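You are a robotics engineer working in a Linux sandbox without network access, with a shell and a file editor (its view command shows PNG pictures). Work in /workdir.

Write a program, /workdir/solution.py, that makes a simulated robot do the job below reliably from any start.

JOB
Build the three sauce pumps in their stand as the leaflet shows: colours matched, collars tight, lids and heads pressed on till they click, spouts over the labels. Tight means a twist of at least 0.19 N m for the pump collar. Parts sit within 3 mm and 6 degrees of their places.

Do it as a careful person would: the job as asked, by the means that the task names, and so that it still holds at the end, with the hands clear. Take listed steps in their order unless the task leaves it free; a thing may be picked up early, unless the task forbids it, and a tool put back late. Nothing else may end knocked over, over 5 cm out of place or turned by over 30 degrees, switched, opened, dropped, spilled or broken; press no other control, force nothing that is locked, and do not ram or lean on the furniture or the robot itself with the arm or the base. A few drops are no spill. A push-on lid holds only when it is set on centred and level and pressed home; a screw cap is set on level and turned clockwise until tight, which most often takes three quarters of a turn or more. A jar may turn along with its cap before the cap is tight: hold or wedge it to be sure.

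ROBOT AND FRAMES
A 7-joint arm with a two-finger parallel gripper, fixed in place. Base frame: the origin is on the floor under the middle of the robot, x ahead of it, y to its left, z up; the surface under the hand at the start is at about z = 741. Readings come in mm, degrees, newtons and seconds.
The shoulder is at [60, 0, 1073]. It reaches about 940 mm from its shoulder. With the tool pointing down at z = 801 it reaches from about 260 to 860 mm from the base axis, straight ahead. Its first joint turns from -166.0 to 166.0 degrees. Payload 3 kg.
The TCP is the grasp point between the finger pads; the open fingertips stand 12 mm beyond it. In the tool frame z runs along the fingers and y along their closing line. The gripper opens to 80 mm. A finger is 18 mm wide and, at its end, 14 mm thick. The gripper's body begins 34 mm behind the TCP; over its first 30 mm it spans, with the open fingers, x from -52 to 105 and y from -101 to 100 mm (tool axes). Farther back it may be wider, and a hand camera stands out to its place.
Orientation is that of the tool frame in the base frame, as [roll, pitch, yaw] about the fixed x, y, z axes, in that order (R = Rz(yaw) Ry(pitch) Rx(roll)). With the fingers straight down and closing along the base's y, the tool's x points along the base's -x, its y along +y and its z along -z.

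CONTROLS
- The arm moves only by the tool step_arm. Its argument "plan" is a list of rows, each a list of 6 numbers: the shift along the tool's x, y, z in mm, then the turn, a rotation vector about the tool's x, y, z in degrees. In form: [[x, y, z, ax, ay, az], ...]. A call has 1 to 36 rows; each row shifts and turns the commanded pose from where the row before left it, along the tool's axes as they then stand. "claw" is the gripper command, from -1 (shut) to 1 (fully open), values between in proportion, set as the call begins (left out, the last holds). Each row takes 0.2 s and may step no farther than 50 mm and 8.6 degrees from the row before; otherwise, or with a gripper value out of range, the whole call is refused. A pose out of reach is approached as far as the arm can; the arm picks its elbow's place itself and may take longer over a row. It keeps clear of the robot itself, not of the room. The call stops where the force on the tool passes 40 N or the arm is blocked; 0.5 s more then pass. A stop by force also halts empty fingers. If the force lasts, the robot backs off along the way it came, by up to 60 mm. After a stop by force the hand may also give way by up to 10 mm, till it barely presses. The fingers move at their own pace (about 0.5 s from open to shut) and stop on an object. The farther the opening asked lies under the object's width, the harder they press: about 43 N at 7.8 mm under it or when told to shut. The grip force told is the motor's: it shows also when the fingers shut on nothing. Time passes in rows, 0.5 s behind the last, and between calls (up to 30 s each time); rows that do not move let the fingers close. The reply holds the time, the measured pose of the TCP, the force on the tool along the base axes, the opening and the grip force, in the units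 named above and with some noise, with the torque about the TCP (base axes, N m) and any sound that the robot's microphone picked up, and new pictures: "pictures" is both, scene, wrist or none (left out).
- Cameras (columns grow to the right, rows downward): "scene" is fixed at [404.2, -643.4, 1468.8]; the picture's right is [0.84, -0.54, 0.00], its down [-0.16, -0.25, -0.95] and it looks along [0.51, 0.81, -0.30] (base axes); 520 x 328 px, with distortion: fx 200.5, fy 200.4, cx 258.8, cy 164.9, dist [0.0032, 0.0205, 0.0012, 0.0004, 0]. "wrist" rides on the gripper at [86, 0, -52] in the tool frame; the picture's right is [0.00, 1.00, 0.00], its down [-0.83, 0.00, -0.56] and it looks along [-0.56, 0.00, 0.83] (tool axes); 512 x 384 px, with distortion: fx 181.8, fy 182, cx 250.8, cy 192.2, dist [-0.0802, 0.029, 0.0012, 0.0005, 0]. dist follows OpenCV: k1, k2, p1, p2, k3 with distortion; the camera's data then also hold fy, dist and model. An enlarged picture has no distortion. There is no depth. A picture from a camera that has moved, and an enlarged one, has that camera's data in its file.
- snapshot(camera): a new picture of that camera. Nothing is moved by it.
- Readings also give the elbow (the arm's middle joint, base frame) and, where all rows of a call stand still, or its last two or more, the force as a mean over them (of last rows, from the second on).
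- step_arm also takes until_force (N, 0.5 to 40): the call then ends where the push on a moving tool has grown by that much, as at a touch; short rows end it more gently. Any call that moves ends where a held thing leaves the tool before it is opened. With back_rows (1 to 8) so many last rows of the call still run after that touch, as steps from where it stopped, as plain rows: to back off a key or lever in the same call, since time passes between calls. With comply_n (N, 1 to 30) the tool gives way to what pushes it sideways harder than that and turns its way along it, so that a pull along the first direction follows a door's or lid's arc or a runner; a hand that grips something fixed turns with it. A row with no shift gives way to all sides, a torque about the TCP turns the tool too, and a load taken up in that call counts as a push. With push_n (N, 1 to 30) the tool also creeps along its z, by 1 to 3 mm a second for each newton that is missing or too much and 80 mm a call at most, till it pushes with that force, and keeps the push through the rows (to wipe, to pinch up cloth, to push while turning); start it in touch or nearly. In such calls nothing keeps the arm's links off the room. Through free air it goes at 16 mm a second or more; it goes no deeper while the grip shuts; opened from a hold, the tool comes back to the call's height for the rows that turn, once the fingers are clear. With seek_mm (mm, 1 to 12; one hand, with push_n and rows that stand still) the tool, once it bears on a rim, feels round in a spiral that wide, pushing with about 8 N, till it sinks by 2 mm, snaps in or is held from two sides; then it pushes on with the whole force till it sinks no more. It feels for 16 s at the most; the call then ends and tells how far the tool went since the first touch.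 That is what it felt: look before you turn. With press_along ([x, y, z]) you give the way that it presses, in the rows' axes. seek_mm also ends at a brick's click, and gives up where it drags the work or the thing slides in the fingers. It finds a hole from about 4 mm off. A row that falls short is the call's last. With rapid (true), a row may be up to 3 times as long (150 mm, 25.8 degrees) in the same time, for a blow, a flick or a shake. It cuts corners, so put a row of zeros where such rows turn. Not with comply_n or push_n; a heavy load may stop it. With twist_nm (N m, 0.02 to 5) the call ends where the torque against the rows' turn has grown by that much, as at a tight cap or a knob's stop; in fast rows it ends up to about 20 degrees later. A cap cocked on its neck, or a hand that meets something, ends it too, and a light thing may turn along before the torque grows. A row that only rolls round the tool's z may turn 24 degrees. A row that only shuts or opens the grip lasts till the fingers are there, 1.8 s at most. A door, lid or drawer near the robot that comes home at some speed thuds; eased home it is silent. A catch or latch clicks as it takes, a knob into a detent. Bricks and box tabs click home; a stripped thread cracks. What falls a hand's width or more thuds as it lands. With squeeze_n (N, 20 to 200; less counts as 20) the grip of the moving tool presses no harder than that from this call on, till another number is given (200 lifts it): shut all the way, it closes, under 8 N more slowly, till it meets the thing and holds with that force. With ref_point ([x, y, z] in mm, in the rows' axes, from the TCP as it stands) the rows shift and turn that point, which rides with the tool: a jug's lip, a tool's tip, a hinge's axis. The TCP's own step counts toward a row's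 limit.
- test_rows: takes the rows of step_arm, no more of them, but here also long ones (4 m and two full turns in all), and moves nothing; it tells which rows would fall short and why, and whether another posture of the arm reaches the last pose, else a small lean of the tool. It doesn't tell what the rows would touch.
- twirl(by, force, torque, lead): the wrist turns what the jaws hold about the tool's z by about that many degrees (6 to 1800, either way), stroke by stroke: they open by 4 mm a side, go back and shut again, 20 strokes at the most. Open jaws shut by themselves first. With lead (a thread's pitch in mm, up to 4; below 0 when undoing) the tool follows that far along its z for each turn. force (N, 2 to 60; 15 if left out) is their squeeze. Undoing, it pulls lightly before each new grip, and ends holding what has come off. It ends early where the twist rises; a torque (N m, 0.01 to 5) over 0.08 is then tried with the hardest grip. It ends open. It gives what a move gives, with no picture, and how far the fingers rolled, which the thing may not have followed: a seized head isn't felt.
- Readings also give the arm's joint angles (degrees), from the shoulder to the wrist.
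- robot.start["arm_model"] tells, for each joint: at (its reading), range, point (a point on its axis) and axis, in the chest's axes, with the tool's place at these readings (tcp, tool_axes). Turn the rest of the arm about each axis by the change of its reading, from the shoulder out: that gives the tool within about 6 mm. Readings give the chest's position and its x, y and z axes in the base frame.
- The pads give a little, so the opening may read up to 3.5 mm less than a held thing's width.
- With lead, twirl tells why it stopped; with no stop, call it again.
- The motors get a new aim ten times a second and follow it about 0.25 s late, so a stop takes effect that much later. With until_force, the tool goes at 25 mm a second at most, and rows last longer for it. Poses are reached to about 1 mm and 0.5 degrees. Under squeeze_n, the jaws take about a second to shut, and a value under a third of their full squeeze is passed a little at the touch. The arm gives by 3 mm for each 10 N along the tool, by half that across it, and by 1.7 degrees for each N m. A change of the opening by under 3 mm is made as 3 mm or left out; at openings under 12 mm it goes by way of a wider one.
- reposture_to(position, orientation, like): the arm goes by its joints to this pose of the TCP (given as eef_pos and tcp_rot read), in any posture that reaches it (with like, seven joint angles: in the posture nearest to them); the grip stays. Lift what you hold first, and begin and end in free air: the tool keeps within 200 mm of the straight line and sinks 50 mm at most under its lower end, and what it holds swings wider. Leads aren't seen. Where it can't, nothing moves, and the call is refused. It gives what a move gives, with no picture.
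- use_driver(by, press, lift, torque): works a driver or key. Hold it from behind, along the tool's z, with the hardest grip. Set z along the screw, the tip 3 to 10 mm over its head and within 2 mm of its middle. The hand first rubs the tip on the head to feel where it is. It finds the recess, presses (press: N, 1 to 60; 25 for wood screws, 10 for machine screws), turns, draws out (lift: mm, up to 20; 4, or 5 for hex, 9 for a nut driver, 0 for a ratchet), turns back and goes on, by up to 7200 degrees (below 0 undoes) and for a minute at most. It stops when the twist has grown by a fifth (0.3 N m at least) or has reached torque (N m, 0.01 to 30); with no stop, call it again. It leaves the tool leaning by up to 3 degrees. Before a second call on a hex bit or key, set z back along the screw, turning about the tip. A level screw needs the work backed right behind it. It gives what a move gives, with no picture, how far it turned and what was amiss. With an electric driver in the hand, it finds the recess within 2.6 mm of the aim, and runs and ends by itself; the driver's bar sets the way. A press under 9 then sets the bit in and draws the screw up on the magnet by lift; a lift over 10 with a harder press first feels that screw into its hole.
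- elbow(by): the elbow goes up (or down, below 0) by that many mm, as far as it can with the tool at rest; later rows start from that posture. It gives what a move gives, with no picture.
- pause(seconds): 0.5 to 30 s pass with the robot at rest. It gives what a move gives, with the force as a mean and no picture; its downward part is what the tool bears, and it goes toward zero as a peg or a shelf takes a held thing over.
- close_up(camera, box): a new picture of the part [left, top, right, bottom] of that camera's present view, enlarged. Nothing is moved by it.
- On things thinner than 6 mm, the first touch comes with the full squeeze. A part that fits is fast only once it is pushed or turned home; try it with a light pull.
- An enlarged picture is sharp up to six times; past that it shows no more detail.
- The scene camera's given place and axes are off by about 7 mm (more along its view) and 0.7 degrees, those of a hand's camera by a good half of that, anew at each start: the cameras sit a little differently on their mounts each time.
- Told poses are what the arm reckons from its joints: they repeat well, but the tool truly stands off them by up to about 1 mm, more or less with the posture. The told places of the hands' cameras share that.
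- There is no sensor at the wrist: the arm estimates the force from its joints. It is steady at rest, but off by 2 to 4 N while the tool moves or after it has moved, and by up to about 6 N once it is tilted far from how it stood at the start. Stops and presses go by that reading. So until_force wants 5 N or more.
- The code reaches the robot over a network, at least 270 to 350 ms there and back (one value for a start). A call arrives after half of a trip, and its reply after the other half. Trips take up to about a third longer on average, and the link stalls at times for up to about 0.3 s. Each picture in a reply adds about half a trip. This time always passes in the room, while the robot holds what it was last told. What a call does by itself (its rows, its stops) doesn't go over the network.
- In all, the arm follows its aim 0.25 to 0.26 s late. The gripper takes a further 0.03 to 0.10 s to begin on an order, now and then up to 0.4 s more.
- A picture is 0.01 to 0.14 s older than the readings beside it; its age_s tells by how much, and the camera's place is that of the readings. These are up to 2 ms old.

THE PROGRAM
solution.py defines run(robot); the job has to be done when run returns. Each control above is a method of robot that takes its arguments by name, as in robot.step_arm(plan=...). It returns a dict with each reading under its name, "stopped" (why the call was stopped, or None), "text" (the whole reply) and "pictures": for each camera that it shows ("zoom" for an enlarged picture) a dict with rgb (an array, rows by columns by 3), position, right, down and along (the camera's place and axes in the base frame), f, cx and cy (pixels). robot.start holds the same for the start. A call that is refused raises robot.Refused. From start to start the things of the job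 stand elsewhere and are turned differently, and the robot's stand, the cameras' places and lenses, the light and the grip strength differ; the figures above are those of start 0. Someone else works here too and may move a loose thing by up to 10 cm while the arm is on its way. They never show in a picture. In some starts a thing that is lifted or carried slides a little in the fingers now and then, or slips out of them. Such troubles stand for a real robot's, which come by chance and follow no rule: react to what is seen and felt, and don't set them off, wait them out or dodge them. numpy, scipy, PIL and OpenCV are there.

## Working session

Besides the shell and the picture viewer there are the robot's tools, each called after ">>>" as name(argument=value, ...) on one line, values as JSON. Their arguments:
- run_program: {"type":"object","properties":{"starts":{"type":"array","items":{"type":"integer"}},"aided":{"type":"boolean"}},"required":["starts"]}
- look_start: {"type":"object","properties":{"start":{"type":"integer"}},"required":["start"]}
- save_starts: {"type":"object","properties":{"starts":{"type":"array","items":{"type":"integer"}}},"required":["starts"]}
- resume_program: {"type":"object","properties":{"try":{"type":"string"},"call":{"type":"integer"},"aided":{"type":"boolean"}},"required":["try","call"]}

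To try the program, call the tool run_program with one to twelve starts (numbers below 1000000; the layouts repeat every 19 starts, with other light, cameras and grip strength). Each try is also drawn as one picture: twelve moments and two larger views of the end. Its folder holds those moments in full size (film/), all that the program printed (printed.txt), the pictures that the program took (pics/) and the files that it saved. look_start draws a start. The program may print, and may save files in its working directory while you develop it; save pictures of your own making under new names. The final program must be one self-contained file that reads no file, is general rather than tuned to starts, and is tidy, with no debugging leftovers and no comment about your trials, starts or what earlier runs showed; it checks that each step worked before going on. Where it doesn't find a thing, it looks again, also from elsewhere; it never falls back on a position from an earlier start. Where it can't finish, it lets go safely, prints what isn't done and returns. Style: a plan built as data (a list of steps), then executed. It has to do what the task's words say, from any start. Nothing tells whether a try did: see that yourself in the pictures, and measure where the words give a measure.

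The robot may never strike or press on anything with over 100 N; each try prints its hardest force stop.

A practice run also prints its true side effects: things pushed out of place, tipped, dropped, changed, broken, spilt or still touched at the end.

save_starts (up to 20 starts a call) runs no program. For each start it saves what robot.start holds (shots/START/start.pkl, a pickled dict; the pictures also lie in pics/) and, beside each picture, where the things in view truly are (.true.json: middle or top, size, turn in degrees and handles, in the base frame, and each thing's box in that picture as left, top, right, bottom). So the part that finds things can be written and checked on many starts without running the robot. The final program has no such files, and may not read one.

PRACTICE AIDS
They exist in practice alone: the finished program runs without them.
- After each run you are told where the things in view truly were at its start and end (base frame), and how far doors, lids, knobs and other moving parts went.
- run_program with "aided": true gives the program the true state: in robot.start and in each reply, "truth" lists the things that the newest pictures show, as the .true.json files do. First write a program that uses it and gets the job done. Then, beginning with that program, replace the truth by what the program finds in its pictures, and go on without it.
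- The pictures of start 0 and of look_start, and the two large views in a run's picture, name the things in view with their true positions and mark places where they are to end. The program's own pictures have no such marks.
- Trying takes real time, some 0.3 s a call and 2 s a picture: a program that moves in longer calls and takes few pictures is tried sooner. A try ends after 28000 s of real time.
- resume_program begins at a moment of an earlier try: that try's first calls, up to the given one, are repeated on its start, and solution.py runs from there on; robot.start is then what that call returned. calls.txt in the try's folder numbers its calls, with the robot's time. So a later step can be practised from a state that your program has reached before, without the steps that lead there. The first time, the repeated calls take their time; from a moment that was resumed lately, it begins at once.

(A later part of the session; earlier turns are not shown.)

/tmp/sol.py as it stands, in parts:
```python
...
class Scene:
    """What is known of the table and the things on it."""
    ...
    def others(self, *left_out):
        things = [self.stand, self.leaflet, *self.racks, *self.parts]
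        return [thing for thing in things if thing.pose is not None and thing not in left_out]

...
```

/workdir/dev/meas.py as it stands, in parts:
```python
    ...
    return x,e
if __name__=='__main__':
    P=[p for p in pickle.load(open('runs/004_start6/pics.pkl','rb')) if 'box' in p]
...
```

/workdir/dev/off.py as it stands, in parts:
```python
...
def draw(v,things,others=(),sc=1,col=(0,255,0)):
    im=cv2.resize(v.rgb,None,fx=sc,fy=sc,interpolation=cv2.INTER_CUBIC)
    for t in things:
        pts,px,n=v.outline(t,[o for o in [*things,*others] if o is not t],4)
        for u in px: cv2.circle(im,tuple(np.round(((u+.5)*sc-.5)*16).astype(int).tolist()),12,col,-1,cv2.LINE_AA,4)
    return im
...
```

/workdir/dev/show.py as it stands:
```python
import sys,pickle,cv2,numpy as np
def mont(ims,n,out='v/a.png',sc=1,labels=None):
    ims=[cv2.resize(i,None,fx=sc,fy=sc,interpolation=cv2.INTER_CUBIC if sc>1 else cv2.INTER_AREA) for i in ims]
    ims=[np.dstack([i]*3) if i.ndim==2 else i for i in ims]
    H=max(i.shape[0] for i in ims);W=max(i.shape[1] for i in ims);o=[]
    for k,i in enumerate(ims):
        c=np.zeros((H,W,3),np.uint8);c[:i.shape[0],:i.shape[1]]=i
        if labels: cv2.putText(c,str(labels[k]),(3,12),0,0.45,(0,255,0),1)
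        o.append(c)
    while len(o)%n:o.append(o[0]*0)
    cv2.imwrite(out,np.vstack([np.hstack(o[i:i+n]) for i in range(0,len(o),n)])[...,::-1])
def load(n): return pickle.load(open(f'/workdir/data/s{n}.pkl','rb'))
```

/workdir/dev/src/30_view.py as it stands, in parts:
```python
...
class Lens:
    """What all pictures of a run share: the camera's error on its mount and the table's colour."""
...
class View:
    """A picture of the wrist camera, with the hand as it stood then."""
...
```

```bash
cd /workdir; grep -v "  true" runs/020_start2/log.txt | cut -c1-190
```

```text
  45 calibrated 0.96 [4.4 0.5 -8.1] [0.34 0.33 0.23] [503.9 525.1 737.8] -53.36
  45 survey r96 r96 j84 j82 j87 l80 l77 l89 b93 b92 b89 p93 p91 p87 c97 c97 c95 h84 h81 h88 True
  45 STEP install tomato jar tomato
  45 grasp 0.00 23.57 1 [794.2 82.6 819.8 2.7 0.0 -0.0]
  48 confirm True [125.9 789.7 737.8] [0.18 -0.85] 0.00
  50 confirm True [125.9 789.9 737.8] [-0.00 0.25] 0.00
  53 closed 4.30 [0.7 1.5 2.4]
  55 grip 1 0.97 [-0.5 34.6 81.6] [-0.7 -2.6 -1.0] [0.75 -0.19 0.00]
  57 grip 1 0.93 [-0.4 34.4 81.7] [0.09 -0.14 0.09] [0.12 0.04 0.00]
  57 stand 0.98 [503.8 524.7 737.8] -53.39
  60 lower 0 0 True [-0.3 -0.0 5.9] [1.2 -1.1 2.2]
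  63 seat 0.86 [0.08 -0.31 0.72] 0.04 -0.00
  63 STEP install mustard jar mustard
  63 grasp 0.25 20.37 1 [688.4 97.8 819.8 -13.0 0.0 -0.0]
  66 confirm True [4.6 678.7 737.8] [0.72 0.07] 0.00
  68 confirm True [4.5 678.7 737.8] [-0.14 -0.03] 0.00
  71 closed 4.30 [0.5 -2.0 0.8]
  73 grip 1 0.96 [-0.2 -34.7 81.9] [-0.6 1.6 -1.0] [-0.51 -0.03 -0.00]
  75 grip 1 0.94 [-0.3 -34.6 82.0] [-0.08 0.12 0.15] [-0.13 0.01 0.00]
  75 stand 0.96 [503.8 524.8 737.8] -53.31
  78 lower 0 0 True [0.9 0.1 5.8] [-0.60 -0.80 -0.10]
  81 seat 0.87 [0.55 0.54 0.60] 0.06 -0.00
  81 STEP install barbecue jar barbecue
  81 grasp 0.00 25.00 1 [794.3 71.7 819.8 2.7 0.0 -0.0]
  84 confirm True [273.4 763.7 737.8] [0.01 -0.36] 0.00
  86 confirm True [273.2 763.8 737.8] [-0.15 0.12] 0.00
  89 closed 3.50 [-0.20 -1.2 0.50]
  91 grip 1 0.97 [-0.5 34.6 81.2] [-0.7 -2.3 -1.0] [0.25 -0.07 0.00]
  93 grip 1 0.95 [-0.5 34.6 81.3] [-0.01 -0.01 0.11] [0.04 0.03 0.00]
  93 stand 0.92 [503.7 525.0 737.8] -53.29
  96 lower 0 0 True [0.2 -0.5 5.7] [-0.6 -0.1 2.0]
  99 seat 0.86 [0.08 -0.88 0.86] 0.06 -0.00
  99 STEP install tomato lid tomato
  99 grasp 0.75 20.12 1 [546.8 24.8 761.3 -30.0 0.0 -0.0]
 102 confirm True [556.8 229.5 737.8] [0.46 0.12] 0.00
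 104 confirm True [556.6 229.7 737.8] [-0.15 0.16] 0.00
 107 closed 30.70 [-0.60 1.3 0.30]
 109 grip 1 0.98 [-0.7 -0.1 22.8] [0.00 -0.23 -0.47] [0.21 0.41 0.00]
 111 grip 1 0.95 [-0.7 -0.1 22.9] [0.04 -0.01 0.04] [-0.06 0.11 -0.00]
 111 pump tomato jar 0.93 [-0.21 0.15 -0.52] 6.21 0.04
 114 lower 0 0 True [0.4 0.2 6.5] [0.10 -0.40 0.30]
 115    > step_arm ['heard: snap'] 30.50
 115 press 22 [1.3 1.4 -0.36] [-1.8 0.2 1.8] heard: snap
 119 seat 0.91 [0.39 1.1 -0.06] 0.24 0.00
 119 STEP install mustard lid mustard
 119 grasp 0.50 20.78 1 [381.0 41.6 761.3 -20.0 0.0 -0.0]
 122 confirm True [344.7 253.4 737.8] [-0.04 0.27] 0.00
 124 confirm True [344.6 253.3 737.8] [-0.10 -0.08] 0.00
 127 closed 30.00 [1.0 0.5 1.8]
 129 grip 1 0.87 [0.2 -0.0 23.8] [-0.94 -0.34 0.28] [-0.18 -0.22 0.00]
 131 grip 1 0.82 [0.2 -0.0 23.8] [0.01 0.00 0.03] [-0.06 0.14 -0.00]
 131 pump mustard jar 0.93 [0.32 -0.20 -0.31] 6.29 0.06
 134 lower 0 0 True [-0.1 -0.1 5.9] [1.1 1.7 1.7]
 135    > step_arm ['heard: snap'] 30.50
 135 press 22 [0.77 0.28 -0.31] [0.3 1.0 2.6] heard: snap
 138 seat 0.95 [1.4 -0.59 0.03] 0.35 0.00
 138 STEP install barbecue lid barbecue
 138 grasp 0.50 21.87 1 [723.0 27.0 761.3 -20.0 0.0 -0.0]
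 141 confirm True [704.1 329.3 737.8] [0.11 0.68] 0.00
 143 confirm True [704.4 329.2 737.8] [0.31 -0.16] 0.00
 146 closed 30.10 [1.1 1.1 -1.8]
 148 grip 1 0.72 [-1.7 -0.0 24.1] [-1.3 -0.19 0.53] [-0.3 4.7 0.0]
 150 grip 3 0.71 [-1.8 -0.0 24.1] [-0.11 -0.02 -0.03] [0.2 -7.4 -0.0]
 150 pump barbecue jar 0.87 [0.01 -0.13 -0.07] 6.79 0.06
 152 grip 1 0.96 [-0.9 0.0 23.9] [0.81 0.07 -0.16] [-0.1 2.6 0.0]
 152 pump barbecue jar 0.89 [-0.12 0.04 -0.34] 6.45 0.06
 155 lower 0 0 True [0.4 0.2 5.9] [-0.80 0.30 -0.20]
 156    > step_arm ['heard: snap'] 30.50
 156 press 22 [0.92 0.29 -0.33] [-1.2 0.5 2.0] heard: snap
 159 seat 0.87 [0.36 -0.97 0.01] 0.22 0.00
 159 STEP install barrel tomato
 159 grasp 0.00 25.00 1 [663.7 86.3 848.8 0.0 -0.0 0.0]
 162 confirm True [101.9 662.6 737.8] [0.06 -0.78] 0.08
 164 confirm True [102.1 662.5 737.8] [0.20 -0.13] 0.04
 167 closed 30.70 [0.9 1.5 1.0]
 169 grip 1 0.98 [-2.1 0.6 110.8] [0.01 0.42 -0.51] [-0.30 -0.03 0.00]
 171 grip 1 0.92 [-2.1 0.5 110.9] [0.07 -0.08 0.18] [0.05 0.14 -0.00]
 171 pump tomato jar 0.77 [0.4 -1.5 -0.5] 5.75 0.04
 171 pump tomato lid 0.87 [-0.43 -0.48 0.35] 95.30 0.20
 174 lower 0 0 True [0.8 -1.2 10.6] [0.60 -0.30 1.1]
 177 seat 1.00 [-1.7 -1.3 0.4] 0.30 -0.00
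 177 STEP install barrel mustard
 177 grasp 0.00 25.00 1 [422.7 85.0 848.8 0.1 -0.0 0.0]
 180 confirm True [96.6 421.3 737.8] [0.15 0.45] 0.03
 182 confirm True [96.8 421.2 737.8] [0.12 -0.06] 0.03
 185 closed 30.90 [-1.1 -0.60 0.10]
 187 grip 1 0.97 [-0.4 0.5 110.9] [-0.10 0.63 -0.60] [-0.19 -0.02 0.00]
 189 grip 1 0.90 [-0.4 0.4 111.1] [0.04 -0.08 0.21] [-0.02 0.14 0.00]
 189 pump mustard jar 0.84 [-1.1 -1.7 -0.2] 6.09 0.06
 189 pump mustard lid 0.93 [0.09 -0.41 0.47] 95.50 0.24
 192 lower 0 0 True [-0.1 0.3 9.8] [0.4 0.1 2.4]
 195 seat 1.00 [1.6 -0.6 0.4] 0.41 0.00
 195 STEP install barrel barbecue
 195 grasp 0.00 25.00 1 [399.9 72.3 848.8 0.1 -0.0 0.0]
 198 confirm True [181.7 381.4 737.8] [0.36 0.10] 0.03
 200 confirm True [181.5 381.3 737.8] [-0.24 -0.10] 0.03
 203 closed 31.20 [0.60 -0.10 -0.30]
 205 grip 1 0.96 [-0.4 1.6 110.9] [-0.01 0.72 -0.46] [-0.59 -0.09 0.00]
 207 grip 1 0.93 [-0.4 1.5 111.0] [0.09 -0.14 0.06] [0.05 0.10 -0.00]
 207 pump barbecue jar 0.97 [-0.97 -0.72 -0.06] 6.39 0.06
 207 pump barbecue lid 0.91 [-0.00 0.03 -0.26] 94.75 0.28
 210 lower 0 0 True [0.7 0.2 37.4] [-0.20 0.70 1.0]
 213 lower 1 0 True [0.2 -0.1 10.0] [1.3 2.0 0.9]
 216 seat 1.00 [0.34 0.69 0.25] 0.17 -0.00
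 216 STEP install plunger tomato
 216 grasp 0.25 19.78 1 [469.3 12.6 818.3 -10.0 -0.0 0.0]
 219 confirm True [515.6 102.5 743.3] [-1.8 -0.2] 2.11
 221 confirm True [514.9 102.4 743.4] [-0.64 -0.09] 2.77
 224 closed 11.90 [0.10 0.30 0.40]
 226 grip 1 0.83 [2.7 0.5 75.4] [2.0 0.2 -0.2] [-0.2 2.1 0.0]
 228 grip 1 0.80 [1.0 0.1 75.0] [-1.7 -0.4 -0.4] [0.3 -2.4 -0.0]
 228 pump tomato jar 0.76 [-1.1 2.3 0.5] 6.20 0.04
 228 pump tomato lid 0.83 [-2.3 0.3 -0.3] 94.97 0.18
 228 pump barrel 1.00 [0.02 -0.34 0.21] 16.62 0.30
 231 lower 0 0 True [0.6 0.3 61.2] [0.00 0.90 0.20]
 234 lower 1 0 True [0.7 0.4 61.3] [-0.20 0.50 0.20]
 237 lower -1 0 True [-0.1 0.3 4.9] [1.4 0.90 1.3]
 240 seat 0.94 [-1.8 -1.1 0.6] 0.38 -0.00
 240 STEP install plunger mustard
 240 grasp 0.50 20.80 1 [444.3 19.5 818.3 -20.0 -0.0 -0.0]
 243 confirm True [477.5 148.7 743.3] [-2.4 0.3] 1.69
 245 confirm True [476.3 148.2 743.4] [-1.2 -0.46] 2.78
 248 closed 11.20 [-2.1 -0.2 0.7]
 250 grip 1 0.84 [0.8 0.4 74.8] [1.8 -0.1 -0.2] [-0.2 2.1 0.0]
 252 grip 1 0.78 [-1.9 0.1 74.0] [-2.7 -0.4 -0.8] [0.3 -3.4 -0.0]
 252 pump mustard jar 0.82 [0.04 -0.53 -0.44] 5.65 0.06
 252 pump mustard lid 0.90 [0.11 -0.29 -0.33] 95.17 0.22
 252 pump barrel 1.00 [0.06 -0.17 -0.07] 16.34 0.39
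 254 grip 1 0.81 [-0.8 0.1 73.9] [1.1 0.05 -0.05] [-0.01 0.64 0.00]
 254 pump mustard jar 0.72 [0.05 0.40 -0.22] 5.43 0.06
 254 pump mustard lid 0.91 [-0.05 0.22 0.05] 95.22 0.35
 254 pump barrel 0.98 [-0.10 0.16 0.21] 16.56 0.38
 257 lower 0 0 True [0.6 0.3 61.7] [-0.3 -0.2 1.8]
 260 lower 1 0 True [0.3 0.2 61.9] [-0.9 0.0 2.4]
 263 lower -1 0 True [0.3 0.3 5.1] [0.2 0.7 3.0]
 266 seat 0.93 [2.4 -1.7 0.6] 1.58 0.00
 266 STEP install plunger barbecue
 266 grasp 0.00 25.00 1 [427.1 27.0 818.3 -0.0 0.0 0.0]
 269 confirm True [438.7 193.1 743.3] [-2.6 -0.7] 1.70
 271 confirm True [437.5 192.4 743.4] [-1.2 -0.68] 2.69
 274 closed 11.80 [0.1 2.5 0.2]
 276 grip 1 0.76 [1.5 -0.1 74.8] [2.5 0.4 0.0] [-0.0 3.2 0.0]
 278 grip 1 0.78 [-0.7 -0.0 73.9] [-2.1 0.1 -1.0] [-0.1 -3.4 0.0]
 278 pump barbecue jar 0.93 [2.1 0.5 0.2] 6.63 0.06
 278 pump barbecue lid 0.89 [1.1 0.02 -0.32] 94.42 0.32
 278 pump barrel 1.00 [-0.22 -0.60 0.23] 16.48 0.18
 280 grip 1 0.81 [-0.3 0.1 73.6] [0.38 0.10 -0.22] [-0.05 -0.05 -0.00]
 280 pump barbecue jar 0.98 [0.22 -0.18 0.32] 6.96 0.06
 280 pump barbecue lid 0.88 [0.20 -0.01 0.01] 94.43 0.33
 280 pump barrel 1.00 [0.18 -0.08 0.26] 16.74 0.17
 283 lower 0 0 True [0.1 -0.3 61.9] [1.8 1.0 0.0]
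 286 lower 1 0 True [-0.0 0.1 61.9] [1.3 0.9 -1.6]
 289 lower -1 0 True [-0.3 -0.6 5.3] [-0.9 1.5 1.5]
 292 seat 0.94 [1.4 -0.04 0.70] 0.83 0.00
 292 STEP install collar tomato
 292 grasp 0.50 22.35 1 [562.8 79.0 758.8 -20.0 0.0 -0.0]
 295 confirm True [167.6 553.3 737.8] [0.05 0.90] 0.00
 297 confirm True [167.4 553.2 737.8] [-0.18 -0.09] 0.00
 300 closed 41.30 [1.2 1.3 0.60]
 302 grip 1 0.90 [-0.6 -0.0 19.9] [-0.36 0.01 -0.51] [-0.02 -0.14 0.00]
 304 grip 1 0.92 [-0.9 -0.1 20.2] [-0.28 -0.06 0.30] [-0.18 0.02 -0.00]
 304 pump tomato jar 0.93 [-0.35 0.28 0.14] 6.34 0.04
 304 pump tomato lid 0.87 [0.31 0.45 0.14] 95.10 0.21
 304 pump barrel 0.87 [1.3 0.97 0.59] 17.21 0.30
 304 pump plunger 0.90 [0.37 -0.68 -0.07] 73.04 0.53
 307 lower 0 0 True [-0.2 0.8 2.4] [0.70 1.3 1.2]
 310 lower 1 0 False [-0.23 0.41 -0.08] [0.10 1.1 0.90]
 312 lower 0 0 True [0.3 0.7 11.3] [-0.9 1.2 1.5]
 315 seat 0.95 [-1.4 -0.3 5.6] 0.22 0.00
 315 STEP tighten collar tomato
 318 pump tomato jar 0.00 [0.00 0.00 0.00] 6.34 0.04
 318 pump tomato lid 0.99 [-0.33 -0.81 -0.43] 94.67 0.25
 318 pump barrel 0.00 [0.00 0.00 0.00] 17.21 0.30
 318 pump plunger 0.88 [0.56 -0.43 -1.0] 72.01 0.57
 318 pump collar 0.96 [-0.8 -1.6 0.3] 113.82 0.18
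 319 closed 41.20 [0.3 1.4 1.5] [-0.06 0.03 0.02]
 320 pushed [-0.17 0.70 -0.98] [-1.5 -3.4 19.9] [-0.05 0.08 0.01]
 321 turned None 91.80 138.10 [-1.3 -3.4 18.3] [-0.09 0.14 -0.06]  [52.5, 43.4, 7.6, 83.8, -6.7, 53.0, -88.2]
 322 turned None -0.99 137.30 [-0.1 -3.8 18.8] [-0.10 0.13 0.08]  [65.7, 43.6, -9.3, 83.9, 8.0, 52.7, -3.3]
 323 turned None -94.21 136.00 [-1.4 -2.2 18.1] [-0.28 0.21 -0.01]  [78.4, 46.7, -26.0, 83.2, 22.7, 55.1, 82.3]
 329 pump tomato jar 0.00 [0.00 0.00 0.00] 6.34 0.04
 329 pump tomato lid 0.95 [0.24 1.5 0.10] 94.77 0.29
 329 pump barrel 0.00 [0.00 0.00 0.00] 17.21 0.30
 329 pump plunger 0.89 [0.06 1.4 0.02] 72.04 0.62
 329 pump collar 0.95 [0.2 1.5 -2.3] 111.57 0.23
 330 closed 40.50 [-0.60 0.70 -0.60] [-0.12 -0.02 0.07]
 331 pushed [0.73 0.80 -0.95] [0.4 -3.5 18.0] [-0.06 0.23 0.12]
 332 turned None 91.75 136.40 [-2.0 -2.5 19.8] [-0.38 0.16 0.00]  [53.2, 43.6, 6.7, 83.5, -5.8, 53.0, -88.6]
 333 turned None -1.14 135.70 [0.5 -2.1 19.1] [-0.29 0.45 -0.01]  [66.5, 44.1, -10.3, 83.3, 8.9, 53.2, -3.6]
 334 turned None -94.10 134.40 [-0.2 -2.4 18.8] [-0.19 -0.07 0.07]  [78.8, 47.0, -26.5, 83.2, 23.2, 54.9, 81.9]
 340 pump tomato jar 0.00 [0.00 0.00 0.00] 6.34 0.04
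 340 pump tomato lid 0.96 [0.72 0.52 -0.14] 94.63 0.30
 340 pump barrel 0.00 [0.00 0.00 0.00] 17.21 0.30
 340 pump plunger 0.93 [1.1 0.85 -0.17] 71.86 0.30
 340 pump collar 0.93 [0.8 0.5 -2.5] 109.12 0.23
 341 closed 40.90 [-0.60 1.1 1.4] [-0.02 0.08 -0.03]
 342 pushed [1.2 0.60 -0.82] [-0.9 -3.0 19.0] [0.01 0.15 0.00]
 343 turned None 91.81 133.00 [-0.5 -2.7 15.0] [-0.02 -0.02 -0.04]  [54.2, 43.9, 5.5, 83.5, -5.2, 52.5, -89.0]
 344 turned None -0.87 132.20 [-0.9 -2.3 16.9] [-0.10 0.16 0.12]  [67.1, 44.3, -11.1, 83.7, 10.0, 52.5, -4.5]
 345 turned None -94.02 132.10 [0.3 -4.1 17.4] [-0.15 0.20 0.17]  [79.5, 47.6, -27.5, 83.0, 24.4, 55.0, 81.2]
 351 pump tomato jar 0.00 [0.00 0.00 0.00] 6.34 0.04
 351 pump tomato lid 0.94 [0.33 0.12 0.05] 94.68 0.35
 351 pump barrel 0.00 [0.00 0.00 0.00] 17.21 0.30
 351 pump plunger 0.89 [-0.43 0.10 0.12] 71.99 0.22
 351 pump collar 0.94 [0.30 0.06 -1.3] 107.79 0.30
 352 closed 40.90 [-0.2 1.7 1.0] [-0.06 0.14 -0.03]
 353 pushed [0.33 0.60 -0.00] [-3.1 -3.8 21.0] [-0.03 0.51 0.00]
 354 turned None 92.23 135.00 [-4.0 -3.0 19.8] [0.10 -0.36 0.11]  [55.0, 43.4, 4.5, 84.3, -3.9, 51.5, -90.1]
 355 turned None -0.71 134.20 [-2.9 -1.1 20.4] [-0.11 -0.12 0.22]  [67.9, 44.2, -12.2, 83.9, 10.8, 52.3, -5.1]
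 356 turned None -93.67 133.80 [-1.4 -5.5 22.1] [-0.25 0.02 0.10]  [80.2, 47.9, -28.7, 82.7, 25.7, 55.6, 80.2]
 362 seat 0.93 [-1.3 0.40 -0.36] 0.47 0.00
 362 STEP install collar mustard
 362 grasp 0.50 25.00 1 [660.7 72.1 758.8 -20.0 0.0 -0.0]
 365 confirm True [262.6 628.9 737.8] [0.06 0.17] 0.00
 367 confirm False [262.6 628.9 737.8] [0.00 0.00] 0.00
 367 PRINT Setback: the collar has been moved
 368 grasp 0.50 25.00 1 [660.8 72.1 758.8 -20.0 0.0 -0.0]
 370 doubt collar [262.6 628.9 737.8] [335.6 672.7 737.8] 0.91
 370 grasp 11.67 10.16 1 [727.1 67.7 758.8 -80.0 0.0 -0.0]
 373 confirm True [335.8 673.3 737.8] [0.21 0.55] 0.00
 375 confirm True [335.8 673.2 737.8] [-0.05 -0.12] 0.00
 378 closed 40.70 [0.60 0.70 -0.20]
 380 grip 1 0.97 [-0.8 -0.1 21.7] [-0.41 0.06 -0.29] [-0.17 -0.18 0.00]
 382 grip 1 0.96 [-1.1 -0.2 21.9] [-0.31 -0.11 0.24] [0.05 0.01 -0.00]
 382 pump mustard jar 0.93 [0.22 0.78 -0.30] 5.13 0.06
 382 pump mustard lid 0.88 [0.19 0.33 0.14] 95.36 0.62
 382 pump barrel 0.87 [1.1 1.5 0.4] 16.96 0.39
 382 pump plunger 0.89 [-0.1 2.0 -0.2] 72.90 0.98
 385 lower 0 0 False [0.5 0.5 2.9] [0.2 0.1 6.6]
 388 lower 1 0 False [-0.47 0.18 0.04] [0.80 1.0 0.40]
 390 lower 0 0 True [0.5 0.1 11.3] [0.3 -1.0 2.1]
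 393 seat 0.95 [1.5 1.1 5.9] 1.06 -0.01
 393 STEP tighten collar mustard
 396 pump mustard jar 0.00 [0.00 0.00 0.00] 5.13 0.06
 396 pump mustard lid 0.98 [0.04 0.94 -0.40] 94.97 0.41
 396 pump barrel 0.00 [0.00 0.00 0.00] 16.96 0.39
 396 pump plunger 0.91 [1.4 0.18 -0.98] 71.91 0.56
 396 pump collar 0.95 [-1.4 -0.46 0.11] 114.00 0.23
 397 closed 41.20 [-0.9 1.6 -0.2] [-0.13 -0.01 -0.02]
 398 pushed [0.01 1.0 -0.19] [-4.2 -2.0 20.9] [-0.13 -0.03 -0.05]
 399 turned None 92.06 139.30 [-2.7 -1.2 19.8] [-0.23 0.25 0.01]  [48.3, 37.3, 1.7, 93.9, -1.6, 48.5, -91.0]
 400 turned None -0.79 138.50 [-1.9 -0.5 19.0] [-0.19 -0.01 -0.05]  [62.6, 38.3, -15.1, 94.1, 12.6, 48.5, -6.5]
 401 turned None -93.99 137.30 [-1.5 0.3 18.8] [-0.11 0.07 0.15]  [75.9, 42.3, -31.4, 93.3, 26.6, 51.3, 78.7]
 407 pump mustard jar 0.00 [0.00 0.00 0.00] 5.13 0.06
 407 pump mustard lid 0.99 [0.35 0.82 -0.33] 94.63 0.48
 407 pump barrel 0.00 [0.00 0.00 0.00] 16.96 0.39
 407 pump plunger 0.96 [0.39 0.85 -0.32] 71.59 0.44
 407 pump collar 0.95 [0.3 0.7 -2.7] 111.32 0.22
 408 closed 40.90 [-0.70 0.80 0.90] [0.00 0.04 0.06]
 409 pushed [-0.09 1.1 -0.87] [-4.5 -3.3 19.1] [0.12 0.02 0.07]
 410 turned None 91.73 136.50 [-2.2 -2.1 19.0] [-0.03 0.17 -0.02]  [48.6, 37.5, 1.3, 94.1, -1.1, 47.9, -91.2]
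 411 turned None -1.14 135.30 [-1.4 0.6 17.6] [-0.02 -0.01 -0.02]  [63.1, 38.9, -15.7, 93.6, 12.9, 48.7, -6.4]
 412 turned None -94.05 134.00 [-0.3 0.3 18.1] [-0.05 0.21 0.07]  [76.5, 43.0, -32.2, 93.0, 27.6, 51.6, 78.3]
 418 pump mustard jar 0.00 [0.00 0.00 0.00] 5.13 0.06
 418 pump mustard lid 0.99 [0.52 0.21 0.18] 94.81 0.51
 418 pump barrel 0.00 [0.00 0.00 0.00] 16.96 0.39
 418 pump plunger 0.91 [0.75 0.11 0.35] 71.95 0.55
 418 pump collar 0.95 [0.5 0.3 -2.1] 109.22 0.20
 419 closed 40.50 [1.2 1.3 0.90] [-0.08 0.31 -0.05]
 420 pushed [0.31 0.81 -0.04] [-4.1 -3.2 21.0] [-0.14 0.19 -0.10]
 421 turned None 91.97 135.20 [-3.3 -1.2 22.0] [-0.68 0.47 -0.02]  [50.4, 38.0, -0.8, 93.2, 0.3, 49.3, -92.2]
 422 turned None -0.82 134.80 [-6.1 -1.2 21.0] [0.05 0.34 0.14]  [64.5, 39.2, -17.5, 93.6, 15.6, 49.1, -8.5]
 423 turned None -93.82 134.80 [-6.6 -1.3 24.0] [-0.11 -0.11 0.11]  [78.3, 43.8, -34.5, 92.9, 30.0, 52.1, 76.8]
 429 pump mustard jar 0.00 [0.00 0.00 0.00] 5.13 0.06
 429 pump mustard lid 0.98 [-2.3 0.2 0.1] 94.88 0.46
 429 pump barrel 0.00 [0.00 0.00 0.00] 16.96 0.39
 429 pump plunger 0.92 [-3.6 -0.6 0.2] 72.13 0.74
 429 pump collar 0.96 [-2.2 0.1 -1.3] 107.92 0.20
 430 closed 41.20 [-0.60 0.50 0.80] [0.07 0.11 -0.05]
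 431 pushed [0.8 1.7 -0.5] [-4.6 -3.1 21.3] [0.03 0.10 -0.11]
 432 turned None 92.53 132.10 [-4.9 -3.2 19.7] [-0.28 0.42 0.28]  [51.8, 38.1, -2.4, 93.8, 1.9, 48.1, -93.6]
 433 turned None -0.79 132.10 [-7.3 -2.3 20.8] [-0.17 0.01 0.19]  [65.7, 39.9, -18.9, 93.3, 15.9, 49.4, -8.4]
 434 turned None -93.90 131.70 [-4.9 0.3 18.4] [-0.24 0.17 0.21]  [78.5, 44.4, -34.8, 92.4, 30.3, 52.7, 76.7]
 440 seat 0.96 [-0.05 0.63 -0.39] 0.38 -0.00
 440 STEP install collar barbecue
 440 grasp 0.00 22.44 1 [573.6 63.3 758.8 0.0 0.0 -0.0]
 443 confirm True [317.6 512.9 737.8] [0.28 0.39] 0.00
 445 confirm True [317.4 512.8 737.8] [-0.18 -0.10] 0.00
 448 closed 40.90 [-0.30 0.90 -0.20]
 450 grip 1 0.95 [-0.6 -0.1 20.4] [-0.46 0.70 -0.18] [-0.10 -0.22 0.00]
 452 grip 1 0.92 [-0.6 -0.2 20.5] [-0.01 -0.15 0.13] [0.28 0.26 0.00]
 452 pump barbecue jar 0.93 [0.8 1.7 0.0] 7.00 0.06
 452 pump barbecue lid 0.88 [0.82 1.2 0.39] 94.83 0.29
 452 pump barrel 0.92 [1.4 0.86 0.46] 17.20 0.23
 452 pump plunger 0.93 [1.1 -0.08 0.25] 73.45 0.83
 455 lower 0 0 False [0.8 0.4 2.9] [-0.5 1.7 4.9]
 458 lower 1 0 False [0.3 0.9 3.0] [-0.8 0.7 4.6]
 461 lower -1 0 False [0.4 0.2 3.0] [0.1 1.4 4.0]
 464 lower 0 1 False [0.5 0.4 2.9] [-0.2 1.1 3.6]
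 467 lower 0 -1 False [0.2 0.8 3.0] [-0.9 1.3 3.4]
 470 lower 2 0 False [0.02 0.75 0.06] [-0.10 1.0 -1.0]
 472 lower 0 0 True [-0.7 0.3 11.2] [0.30 0.20 0.70]
 475 seat 0.93 [0.5 1.4 5.5] 0.18 -0.00
 475 STEP tighten collar barbecue
 478 pump barbecue jar 0.00 [0.00 0.00 0.00] 7.00 0.06
 478 pump barbecue lid 0.99 [-0.70 -0.90 0.03] 94.86 0.33
 478 pump barrel 0.00 [0.00 0.00 0.00] 17.20 0.23
 478 pump plunger 0.82 [-0.74 0.91 -1.2] 72.23 0.57
 478 pump collar 0.83 [-0.94 -1.3 0.54] 114.03 0.25
 479 closed 41.20 [-0.60 -0.30 0.60] [0.02 -0.05 0.11]
 480 pushed [0.98 0.98 -0.20] [-3.0 -3.2 20.7] [-0.06 0.00 0.01]
 481 turned None 92.16 138.80 [-4.7 -4.2 20.3] [-0.33 0.20 0.01]  [43.1, 34.9, -2.9, 98.2, 2.4, 46.8, -93.6]
 482 turned None -0.75 137.50 [-7.3 -5.7 18.7] [-0.18 0.00 0.05]  [57.9, 36.8, -19.7, 97.9, 15.8, 47.9, -8.8]
 483 turned None -94.10 136.10 [-5.2 -0.5 19.1] [-0.11 0.18 -0.11]  [71.2, 41.7, -35.8, 96.9, 29.8, 51.3, 76.6]
 489 pump barbecue jar 0.00 [0.00 0.00 0.00] 7.00 0.06
 489 pump barbecue lid 0.99 [-0.21 1.3 -0.04] 94.82 0.57
 489 pump barrel 0.00 [0.00 0.00 0.00] 17.20 0.23
 489 pump plunger 0.95 [-1.2 1.2 -0.14] 72.09 0.96
 489 pump collar 0.80 [-0.3 1.2 -2.4] 111.60 0.32
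 490 closed 41.20 [0.90 -0.30 -0.70] [0.05 0.10 0.10]
 491 pushed [0.38 1.3 -0.58] [-5.0 -4.1 20.7] [0.02 0.17 0.05]
 492 turned None 92.23 137.00 [-4.3 -5.4 18.4] [-0.01 0.12 0.08]  [44.1, 35.2, -4.0, 98.1, 3.2, 46.8, -94.2]
 493 turned None -0.82 135.70 [-6.5 -6.0 19.7] [-0.08 0.17 0.09]  [59.6, 37.4, -21.7, 97.8, 17.4, 48.0, -9.6]
 494 turned None -93.96 134.70 [-4.7 -2.0 21.0] [-0.31 0.20 0.04]  [72.4, 42.4, -37.2, 96.9, 31.5, 51.3, 75.5]
 500 pump barbecue jar 0.00 [0.00 0.00 0.00] 7.00 0.06
 500 pump barbecue lid 1.00 [0.28 0.13 -0.12] 94.70 0.68
 500 pump barrel 0.00 [0.00 0.00 0.00] 17.20 0.23
 500 pump plunger 0.93 [0.27 0.32 -0.12] 71.97 0.85
 500 pump collar 0.75 [0.3 0.2 -2.4] 109.17 0.23
 501 closed 40.50 [1.0 1.7 0.3] [-0.35 0.27 -0.09]
 502 pushed [0.9 1.7 -1.7] [-3.7 -2.2 18.9] [-0.22 0.36 -0.14]
 503 turned None 92.14 133.40 [-3.5 -4.7 19.2] [-0.29 0.34 0.01]  [45.3, 35.5, -5.4, 98.3, 4.2, 46.3, -94.6]
 504 turned None -0.47 132.80 [-9.5 -4.2 20.5] [-0.18 0.07 0.28]  [60.0, 37.8, -22.1, 97.8, 17.8, 47.9, -10.1]
 505 turned None -93.39 132.30 [-5.7 -4.4 22.4] [-0.07 0.37 0.31]  [73.9, 43.7, -39.2, 96.3, 33.4, 52.5, 74.0]
 511 pump barbecue jar 0.00 [0.00 0.00 0.00] 7.00 0.06
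 511 pump barbecue lid 1.00 [-0.15 0.51 0.09] 94.79 0.66
 511 pump barrel 0.00 [0.00 0.00 0.00] 17.20 0.23
 511 pump plunger 0.88 [0.77 -0.14 -0.01] 71.96 0.92
 511 pump collar 0.73 [-0.17 0.40 -1.4] 107.78 0.29
 512 closed 40.70 [0.0 1.9 0.7] [-0.21 0.13 -0.06]
 513 pushed [0.58 0.78 -0.80] [-6.6 -4.1 22.0] [-0.23 0.16 -0.19]
 514 turned None 92.79 132.00 [-4.9 -2.2 18.4] [-0.20 0.34 0.30]  [46.6, 35.8, -6.8, 98.0, 5.3, 46.5, -95.9]
 515 turned None -0.36 132.00 [-8.6 -3.6 19.4] [-0.11 0.27 0.40]  [62.1, 38.5, -24.7, 97.7, 20.5, 48.1, -11.9]
 516 turned None -93.39 131.70 [-6.2 -1.3 20.4] [-0.37 0.13 0.25]  [74.8, 44.2, -40.3, 96.5, 34.8, 52.5, 73.3]
 522 seat 0.76 [-0.58 1.4 -0.36] 0.42 0.00
 522 STEP install barbecue head barbecue
 522 grasp 3.78 16.42 1 [541.7 55.3 752.8 20.0 0.0 -0.0]
 525 confirm True [367.9 445.4 737.8] [-0.22 0.03] 0.00
 527 confirm True [368.1 445.3 737.8] [0.19 -0.11] 0.00
 530 closed 28.80 [-0.30 0.80 0.20]
 532 grip 1 0.90 [-0.7 -0.1 14.8] [-0.56 0.20 -0.17] [-0.23 0.39 0.37]
 534 grip 1 0.91 [-0.9 -0.1 15.0] [-0.16 -0.04 0.16] [-0.02 0.10 0.03]
 534 pump barbecue jar 0.94 [-0.49 0.85 0.22] 7.21 0.06
 534 pump barbecue lid 0.95 [0.62 -0.15 -0.42] 94.37 0.38
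 534 pump barrel 0.00 [0.00 0.00 0.00] 17.20 0.23
 534 pump plunger 0.64 [-0.3 -1.5 -0.5] 71.48 1.49
 534 pump collar 0.88 [0.63 0.15 0.02] 107.66 0.24
 537 lower 0 0 True [0.8 0.7 10.4] [1.0 1.9 0.3]
 538    > step_arm ['heard: snap'] 28.80
 538 press 22 [0.90 0.56 0.03] [1.2 1.0 0.20] heard: snap
 541 seat 0.94 [-0.8 2.2 -0.4] 0.41 0.16
 541 STEP install tomato head tomato
 541 grasp 0.00 25.00 1 [411.3 59.4 752.8 0.0 0.0 -0.0]
 544 confirm True [269.0 353.9 737.8] [-0.33 -0.01] 0.00
 546 confirm True [269.0 353.8 737.8] [-0.03 -0.05] 0.00
 549 closed 28.60 [1.3 1.2 0.70]
 551 grip 1 0.98 [-0.4 -0.2 15.1] [-0.45 -0.28 -0.04] [0.60 -1.3 0.66]
 553 grip 1 0.99 [-0.6 -0.3 15.1] [-0.20 -0.10 0.05] [0.52 -0.45 0.04]
 553 pump tomato jar 0.86 [1.1 1.7 -0.1] 6.29 0.04
 553 pump tomato lid 0.90 [0.29 0.25 -0.26] 94.43 0.24
 553 pump barrel 0.00 [0.00 0.00 0.00] 17.21 0.30
 553 pump plunger 0.74 [1.4 -0.75 -0.11] 71.88 1.05
 553 pump collar 0.89 [0.03 0.41 -0.30] 107.34 0.59
 556 lower 0 0 True [0.3 0.1 10.4] [-0.20 1.2 0.20]
 557    > step_arm ['heard: snap'] 28.60
 557 press 22 [1.6 0.5 0.3] [-0.1 -0.7 2.7] heard: snap
 561 seat 0.94 [-0.1 1.6 -0.1] 4.45 0.57
 561 STEP install mustard head mustard
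 561 grasp 0.50 21.00 1 [498.1 34.5 752.8 20.0 0.0 -0.0]
 564 confirm True [471.0 282.8 737.8] [0.64 0.65] 0.00
 566 confirm True [470.9 283.3 737.8] [-0.07 0.44] 0.00
 569 closed 28.60 [-0.70 1.1 -1.0]
 571 grip 1 0.98 [-0.6 0.1 14.6] [-0.33 0.56 -0.30] [-0.9 -1.7 -0.5]
 573 grip 1 0.99 [-0.7 0.1 14.7] [-0.14 -0.05 0.11] [-0.26 0.13 0.04]
 573 pump mustard jar 0.65 [0.14 -0.85 0.60] 5.73 0.06
 573 pump mustard lid 0.82 [2.4 1.3 0.3] 95.14 0.26
 573 pump barrel 0.00 [0.00 0.00 0.00] 16.96 0.39
 573 pump plunger 0.71 [2.4 -1.6 -0.3] 71.82 2.98
 573 pump collar 0.93 [-0.11 1.1 -0.48] 107.13 0.47
 576 lower 0 0 True [0.5 -0.6 11.0] [0.30 1.2 0.80]
 577    > step_arm ['heard: snap'] 28.60
 577 press 22 [0.80 0.32 0.29] [-1.0 0.7 2.9] heard: snap
 580 seat 0.97 [-0.9 1.8 0.2] 4.10 -0.80
 581 PRINT The three pumps are built.
 581 END real 1312.68 cpu 42.68
```

View /workdir/runs/020_start2/film.png

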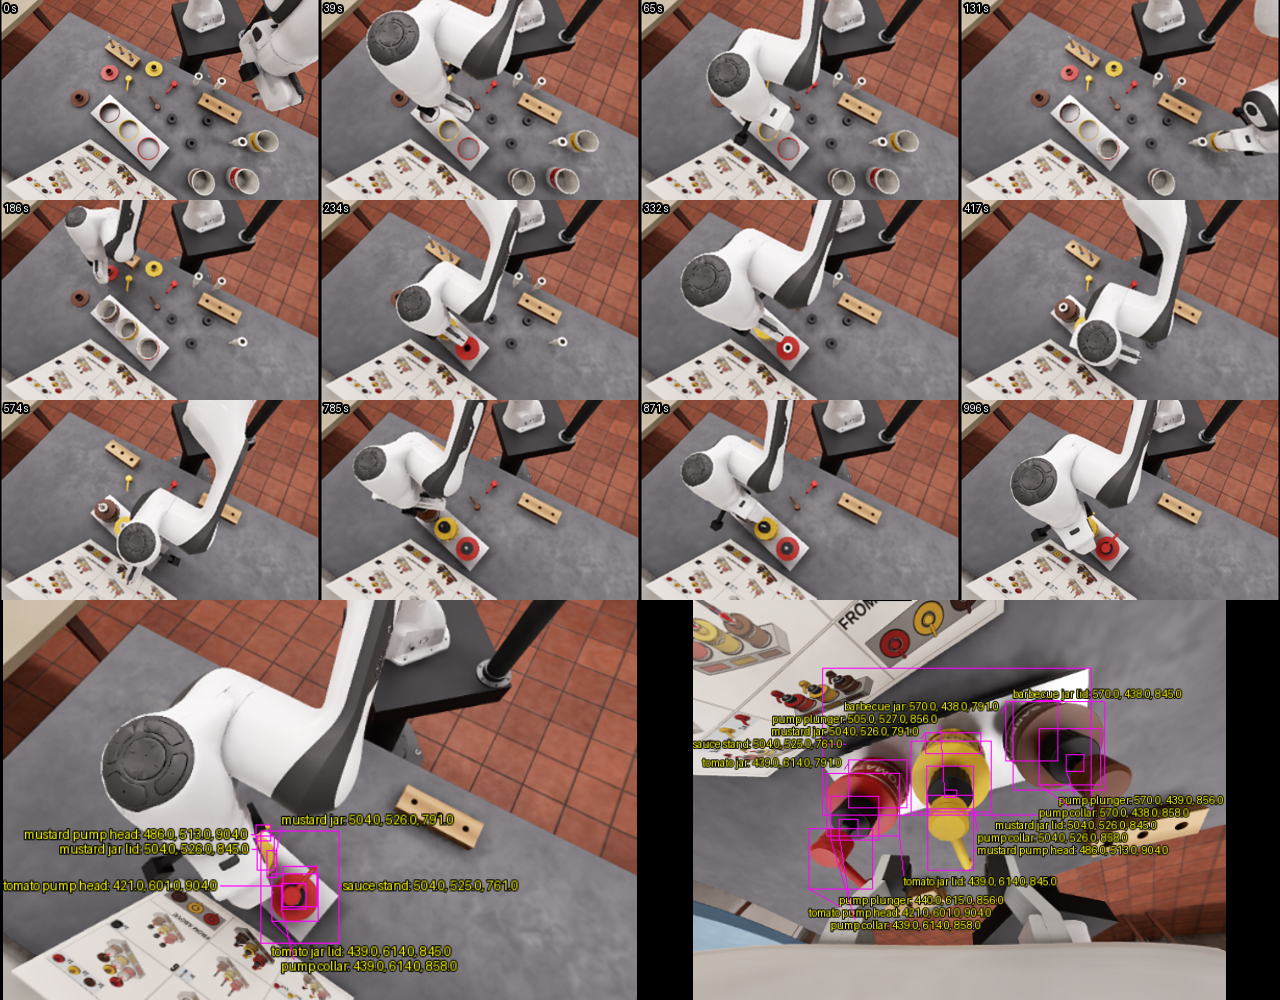

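```bash
cd /workdir; grep -E "^ *(219|221|228|240|541|553|561|573|580) .*true" runs/020_start2/log.txt | grep -E "head|plunger"; grep -E "true tomato jar lid" runs/020_start2/log.txt | tail -8; head -24 runs/020_start10/log.txt | cut -c1-200; sed -n '/^46 /,/^56 /p' runs/020_start10/moves.txt | cut -c1-230 | head -9
cat > dev/dbg.py <<'E'
from off import *
from PIL import Image
def snaps(run): return pickle.load(open(glob.glob(f'/workdir/runs/{run}/snaps.pkl')[0],'rb'))
def restore(run,s):
    f=[g for g in glob.glob(f'/workdir/runs/{run}/pics/*{s["pic"]:03d}_*.png') if int(g.split('/')[-1].split('_')[0])==s['pic']][0]
    p=json.load(open(f[:-3]+'json')); p['rgb']=np.array(Image.open(f).convert('RGB'))
    L=Lens(); L.mount=s['mount']; L.grey=s['grey']; v=View(p,s['tool'],s['gap'],L)
    sc=Scene(); sc.table,sc.top=s['table'],s['top']
    for t,(P,pump) in zip([sc.stand,sc.leaflet,*sc.racks,*sc.parts],s['things']): t.pose,t.pump=P,pump
    sc.held=None if s['held'] is None else sc.parts[s['held']]
    return v,sc
def at(run,n): return restore(run,[s for s in snaps(run) if s['pic']==n][-1])
if __name__=='__main__':
    ims=[]
    for a in sys.argv[1:]:
        if '_' in a: run=a; continue
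        v,sc=at(run,abs(int(a))); im=draw(v,[t for t in sc.others() if t.kind!='leaflet'] if int(a)>0 else [],sc=1.25)
        cv2.putText(im,f'{run} {a}',(4,16),0,.55,(0,255,255),2); ims.append(im)
    k=min(3,len(ims))
    while len(ims)%k: ims.append(ims[0]*0)
    cv2.imwrite('/workdir/v/a.png',np.vstack([np.hstack(ims[i:i+k]) for i in range(0,len(ims),k)])[...,::-1])
E
python3 dev/dbg.py 020_start10 50 55 020_start2 221 228 561 573
```

```text
 219       true pump plunger [518.0, 103.0] [744.0, 837.0] yaw -50.00 tilt 0
 221       true pump plunger [518.0, 103.0] [744.0, 837.0] yaw -50.00 tilt 0
 228       true pump plunger [437.0, 615.0] [885.0, 980.0] yaw 6.00 tilt 5
 240       true pump plunger [437.0, 615.0] [810.0, 903.0] yaw 4.00 tilt 0
 541       true pump plunger [570.0, 439.0] [810.0, 903.0] yaw -41.00 tilt 0
 553       true pump plunger [438.0, 615.0] [810.0, 903.0] yaw -18.00 tilt 0
 553       true tomato pump head [420.0, 602.0] [927.0, 951.0] yaw -53.00 tilt 1
 561       true pump plunger [440.0, 615.0] [810.0, 903.0] yaw -18.00 tilt 0
 561       true tomato pump head [421.0, 601.0] [893.0, 916.0] yaw -52.00 tilt 1
 573       true pump plunger [505.0, 527.0] [810.0, 903.0] yaw -10.00 tilt 0
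 573       true mustard pump head [486.0, 512.0] [927.0, 951.0] yaw -54.00 tilt 2
 580       true pump plunger [505.0, 527.0] [810.0, 903.0] yaw -12.00 tilt 0
 580       true mustard pump head [486.0, 513.0] [893.0, 916.0] yaw -55.00 tilt 1
 315       true tomato jar lid [436.0, 613.0] [833.0, 858.0] yaw 4.00 tilt 0
 318       true tomato jar lid [436.0, 613.0] [833.0, 858.0] yaw 4.00 tilt 0
 329       true tomato jar lid [437.0, 615.0] [833.0, 858.0] yaw 4.00 tilt 0
 340       true tomato jar lid [437.0, 615.0] [833.0, 858.0] yaw 4.00 tilt 0
 351       true tomato jar lid [437.0, 615.0] [833.0, 858.0] yaw -107.00 tilt 0
 362       true tomato jar lid [438.0, 615.0] [833.0, 858.0] yaw -14.00 tilt 0
 553       true tomato jar lid [438.0, 615.0] [833.0, 858.0] yaw -14.00 tilt 0
 561       true tomato jar lid [439.0, 614.0] [833.0, 858.0] yaw -13.00 tilt 0
  39 calibrated 0.98 [-0.31 -0.71 0.67] [0.08 0.05 -0.30] [582.6 286.9 748.3] -88.05
  39 survey r89 r89 j84 j84 j92 l87 l76 l88 b93 b92 b90 p85 p84 p82 c97 c97 c90 h90 h94 h83 True
  39 STEP install tomato jar tomato
  39 grasp 36.75 25.00 1 [875.9 56.7 830.3 -69.2 10.7 -28.0]
  42 confirm True [548.7 768.0 748.3] [0.13 -0.28] 0.00
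  44 confirm True [548.9 768.1 748.3] [0.14 0.11] 0.00
  47 closed 4.00 [-0.1 2.3 -0.4]
  49 grip 28 0.07 [-3.4 -10.4 78.3] [-3.5 -1.6 -10.1] [1.1 -4.1 -0.0]
  49 PRINT Setback: the tomato jar is not in the hand
  50 grasp 31.25 25.00 1 [873.1 57.5 863.3 -90.0 -0.0 -24.0]
  51    > step_arm ['heard: thud'] 79.90
  52 doubt tomato jar [548.7 767.7 781.3] [548.7 767.7 781.3] 0.00
  53 confirm False [548.7 767.7 781.3] [0.00 0.00] 0.02
  62    > elbow ['out of reach, approached as far as the arm can: row 1'] 79.90
  72 PRINT Setback: the tomato jar is nowhere to be seen
  76    > elbow ['out of reach, approached as far as the arm can: row 1'] 79.90
  86 PRINT Setback: the tomato jar is nowhere to be seen
  90    > elbow ['out of reach, approached as far as the arm can: row 1'] 79.90
 100 PRINT Setback: the tomato jar is nowhere to be seen
 101 STEP install mustard jar mustard
 101 grasp 0.00 25.00 1 [655.0 56.5 830.3 -3.2 0.0 -0.0]
 104 confirm True [452.3 523.5 748.3] [0.48 -0.01] 0.00
 104       true mustard jar [452.0, 523.0] [748.0, 843.0] yaw 19.00 tilt 0
 106 confirm True [452.2 523.6 748.3] [-0.06 0.14] 0.00
46 step_arm 10 {'until_force': 7.0} 89.8 [540.9, 732.4, 829.4] [150.2, -0.1, 167.6] F[-0.3, 2.4, -0.7] T[-0.14, 0.04, -0.21] 27.9 q[58.8, 74.1, -6.7, 43.9, 27.4, 36.4, 52.4]
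47 step_arm 1 {'claw': -1.0} 91.1 [540.8, 732.3, 829.1] [149.9, 0.2, 167.6] F[-0.1, 2.3, -0.4] T[-0.24, -0.01, -0.18] 4.0 q[58.9, 73.7, -6.7, 44.9, 27.6, 35.4, 52.1]
48 step_arm 4 {} 92.7 [540.6, 732.2, 862.3] [149.9, 0.2, 167.6] F[0.0, 1.9, -1.2] T[-0.15, -0.02, -0.2] 4.0 q[59.2, 69.0, -7.0, 48.7, 27.3, 36.4, 52.3]
50 step_arm 4 {} 95.3 [541.4, 732.7, 909.1] [149.9, 0.3, 167.6] F[-0.8, 2.9, -1.0] T[-0.18, -0.25, -0.2] 4.0 q[59.5, 64.1, -7.6, 50.8, 26.5, 39.2, 53.4]
51 step_arm 5 {'claw': 1} 97.6 [515.8, 716.2, 917.4] [156.2, -0.3, 147.6] F[1.0, 1.9, -1.0] T[-0.06, -0.01, -0.2] 79.9 q[70.6, 58.2, -21.5, 61.6, 25.8, 40.1, 78.6]
54 step_arm 15 {'claw': 1} 102.8 [435.9, 590.1, 968.4] [179.9, -0.1, -122.7] F[-0.5, 0.5, -0.3] T[-0.07, 0.0, 0.01] 79.9 q[65.8, 32.7, -10.4, 87.7, 6.5, 60.3, -3.5]
56 step_arm 6 {'claw': 1} 105.6 [304.9, 655.8, 969.3] [179.8, -0.1, -110.5] F[0.2, 0.0, -0.7] T[0.01, 0.05, 0.06] 79.9 q[73.2, 32.3, -4.6, 87.7, 3.0, 60.2, -1.7]Traceback (most recent call last):
  File "/workdir/dev/dbg.py", line 17, in <module>
    v,sc=at(run,abs(int(a))); im=draw(v,[t for t in sc.others() if t.kind!='leaflet'] if int(a)>0 else [],sc=1.25)
         ~~^^^^^^^^^^^^^^^^^
  File "/workdir/dev/dbg.py", line 12, in at
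    def at(run,n): return restore(run,[s for s in snaps(run) if s['pic']==n][-1])
                                      ~~~~~~~~~~~~~~~~~~~~~~~~~~~~~~~~~~~~~~^^^^
IndexError: list index out of range
```

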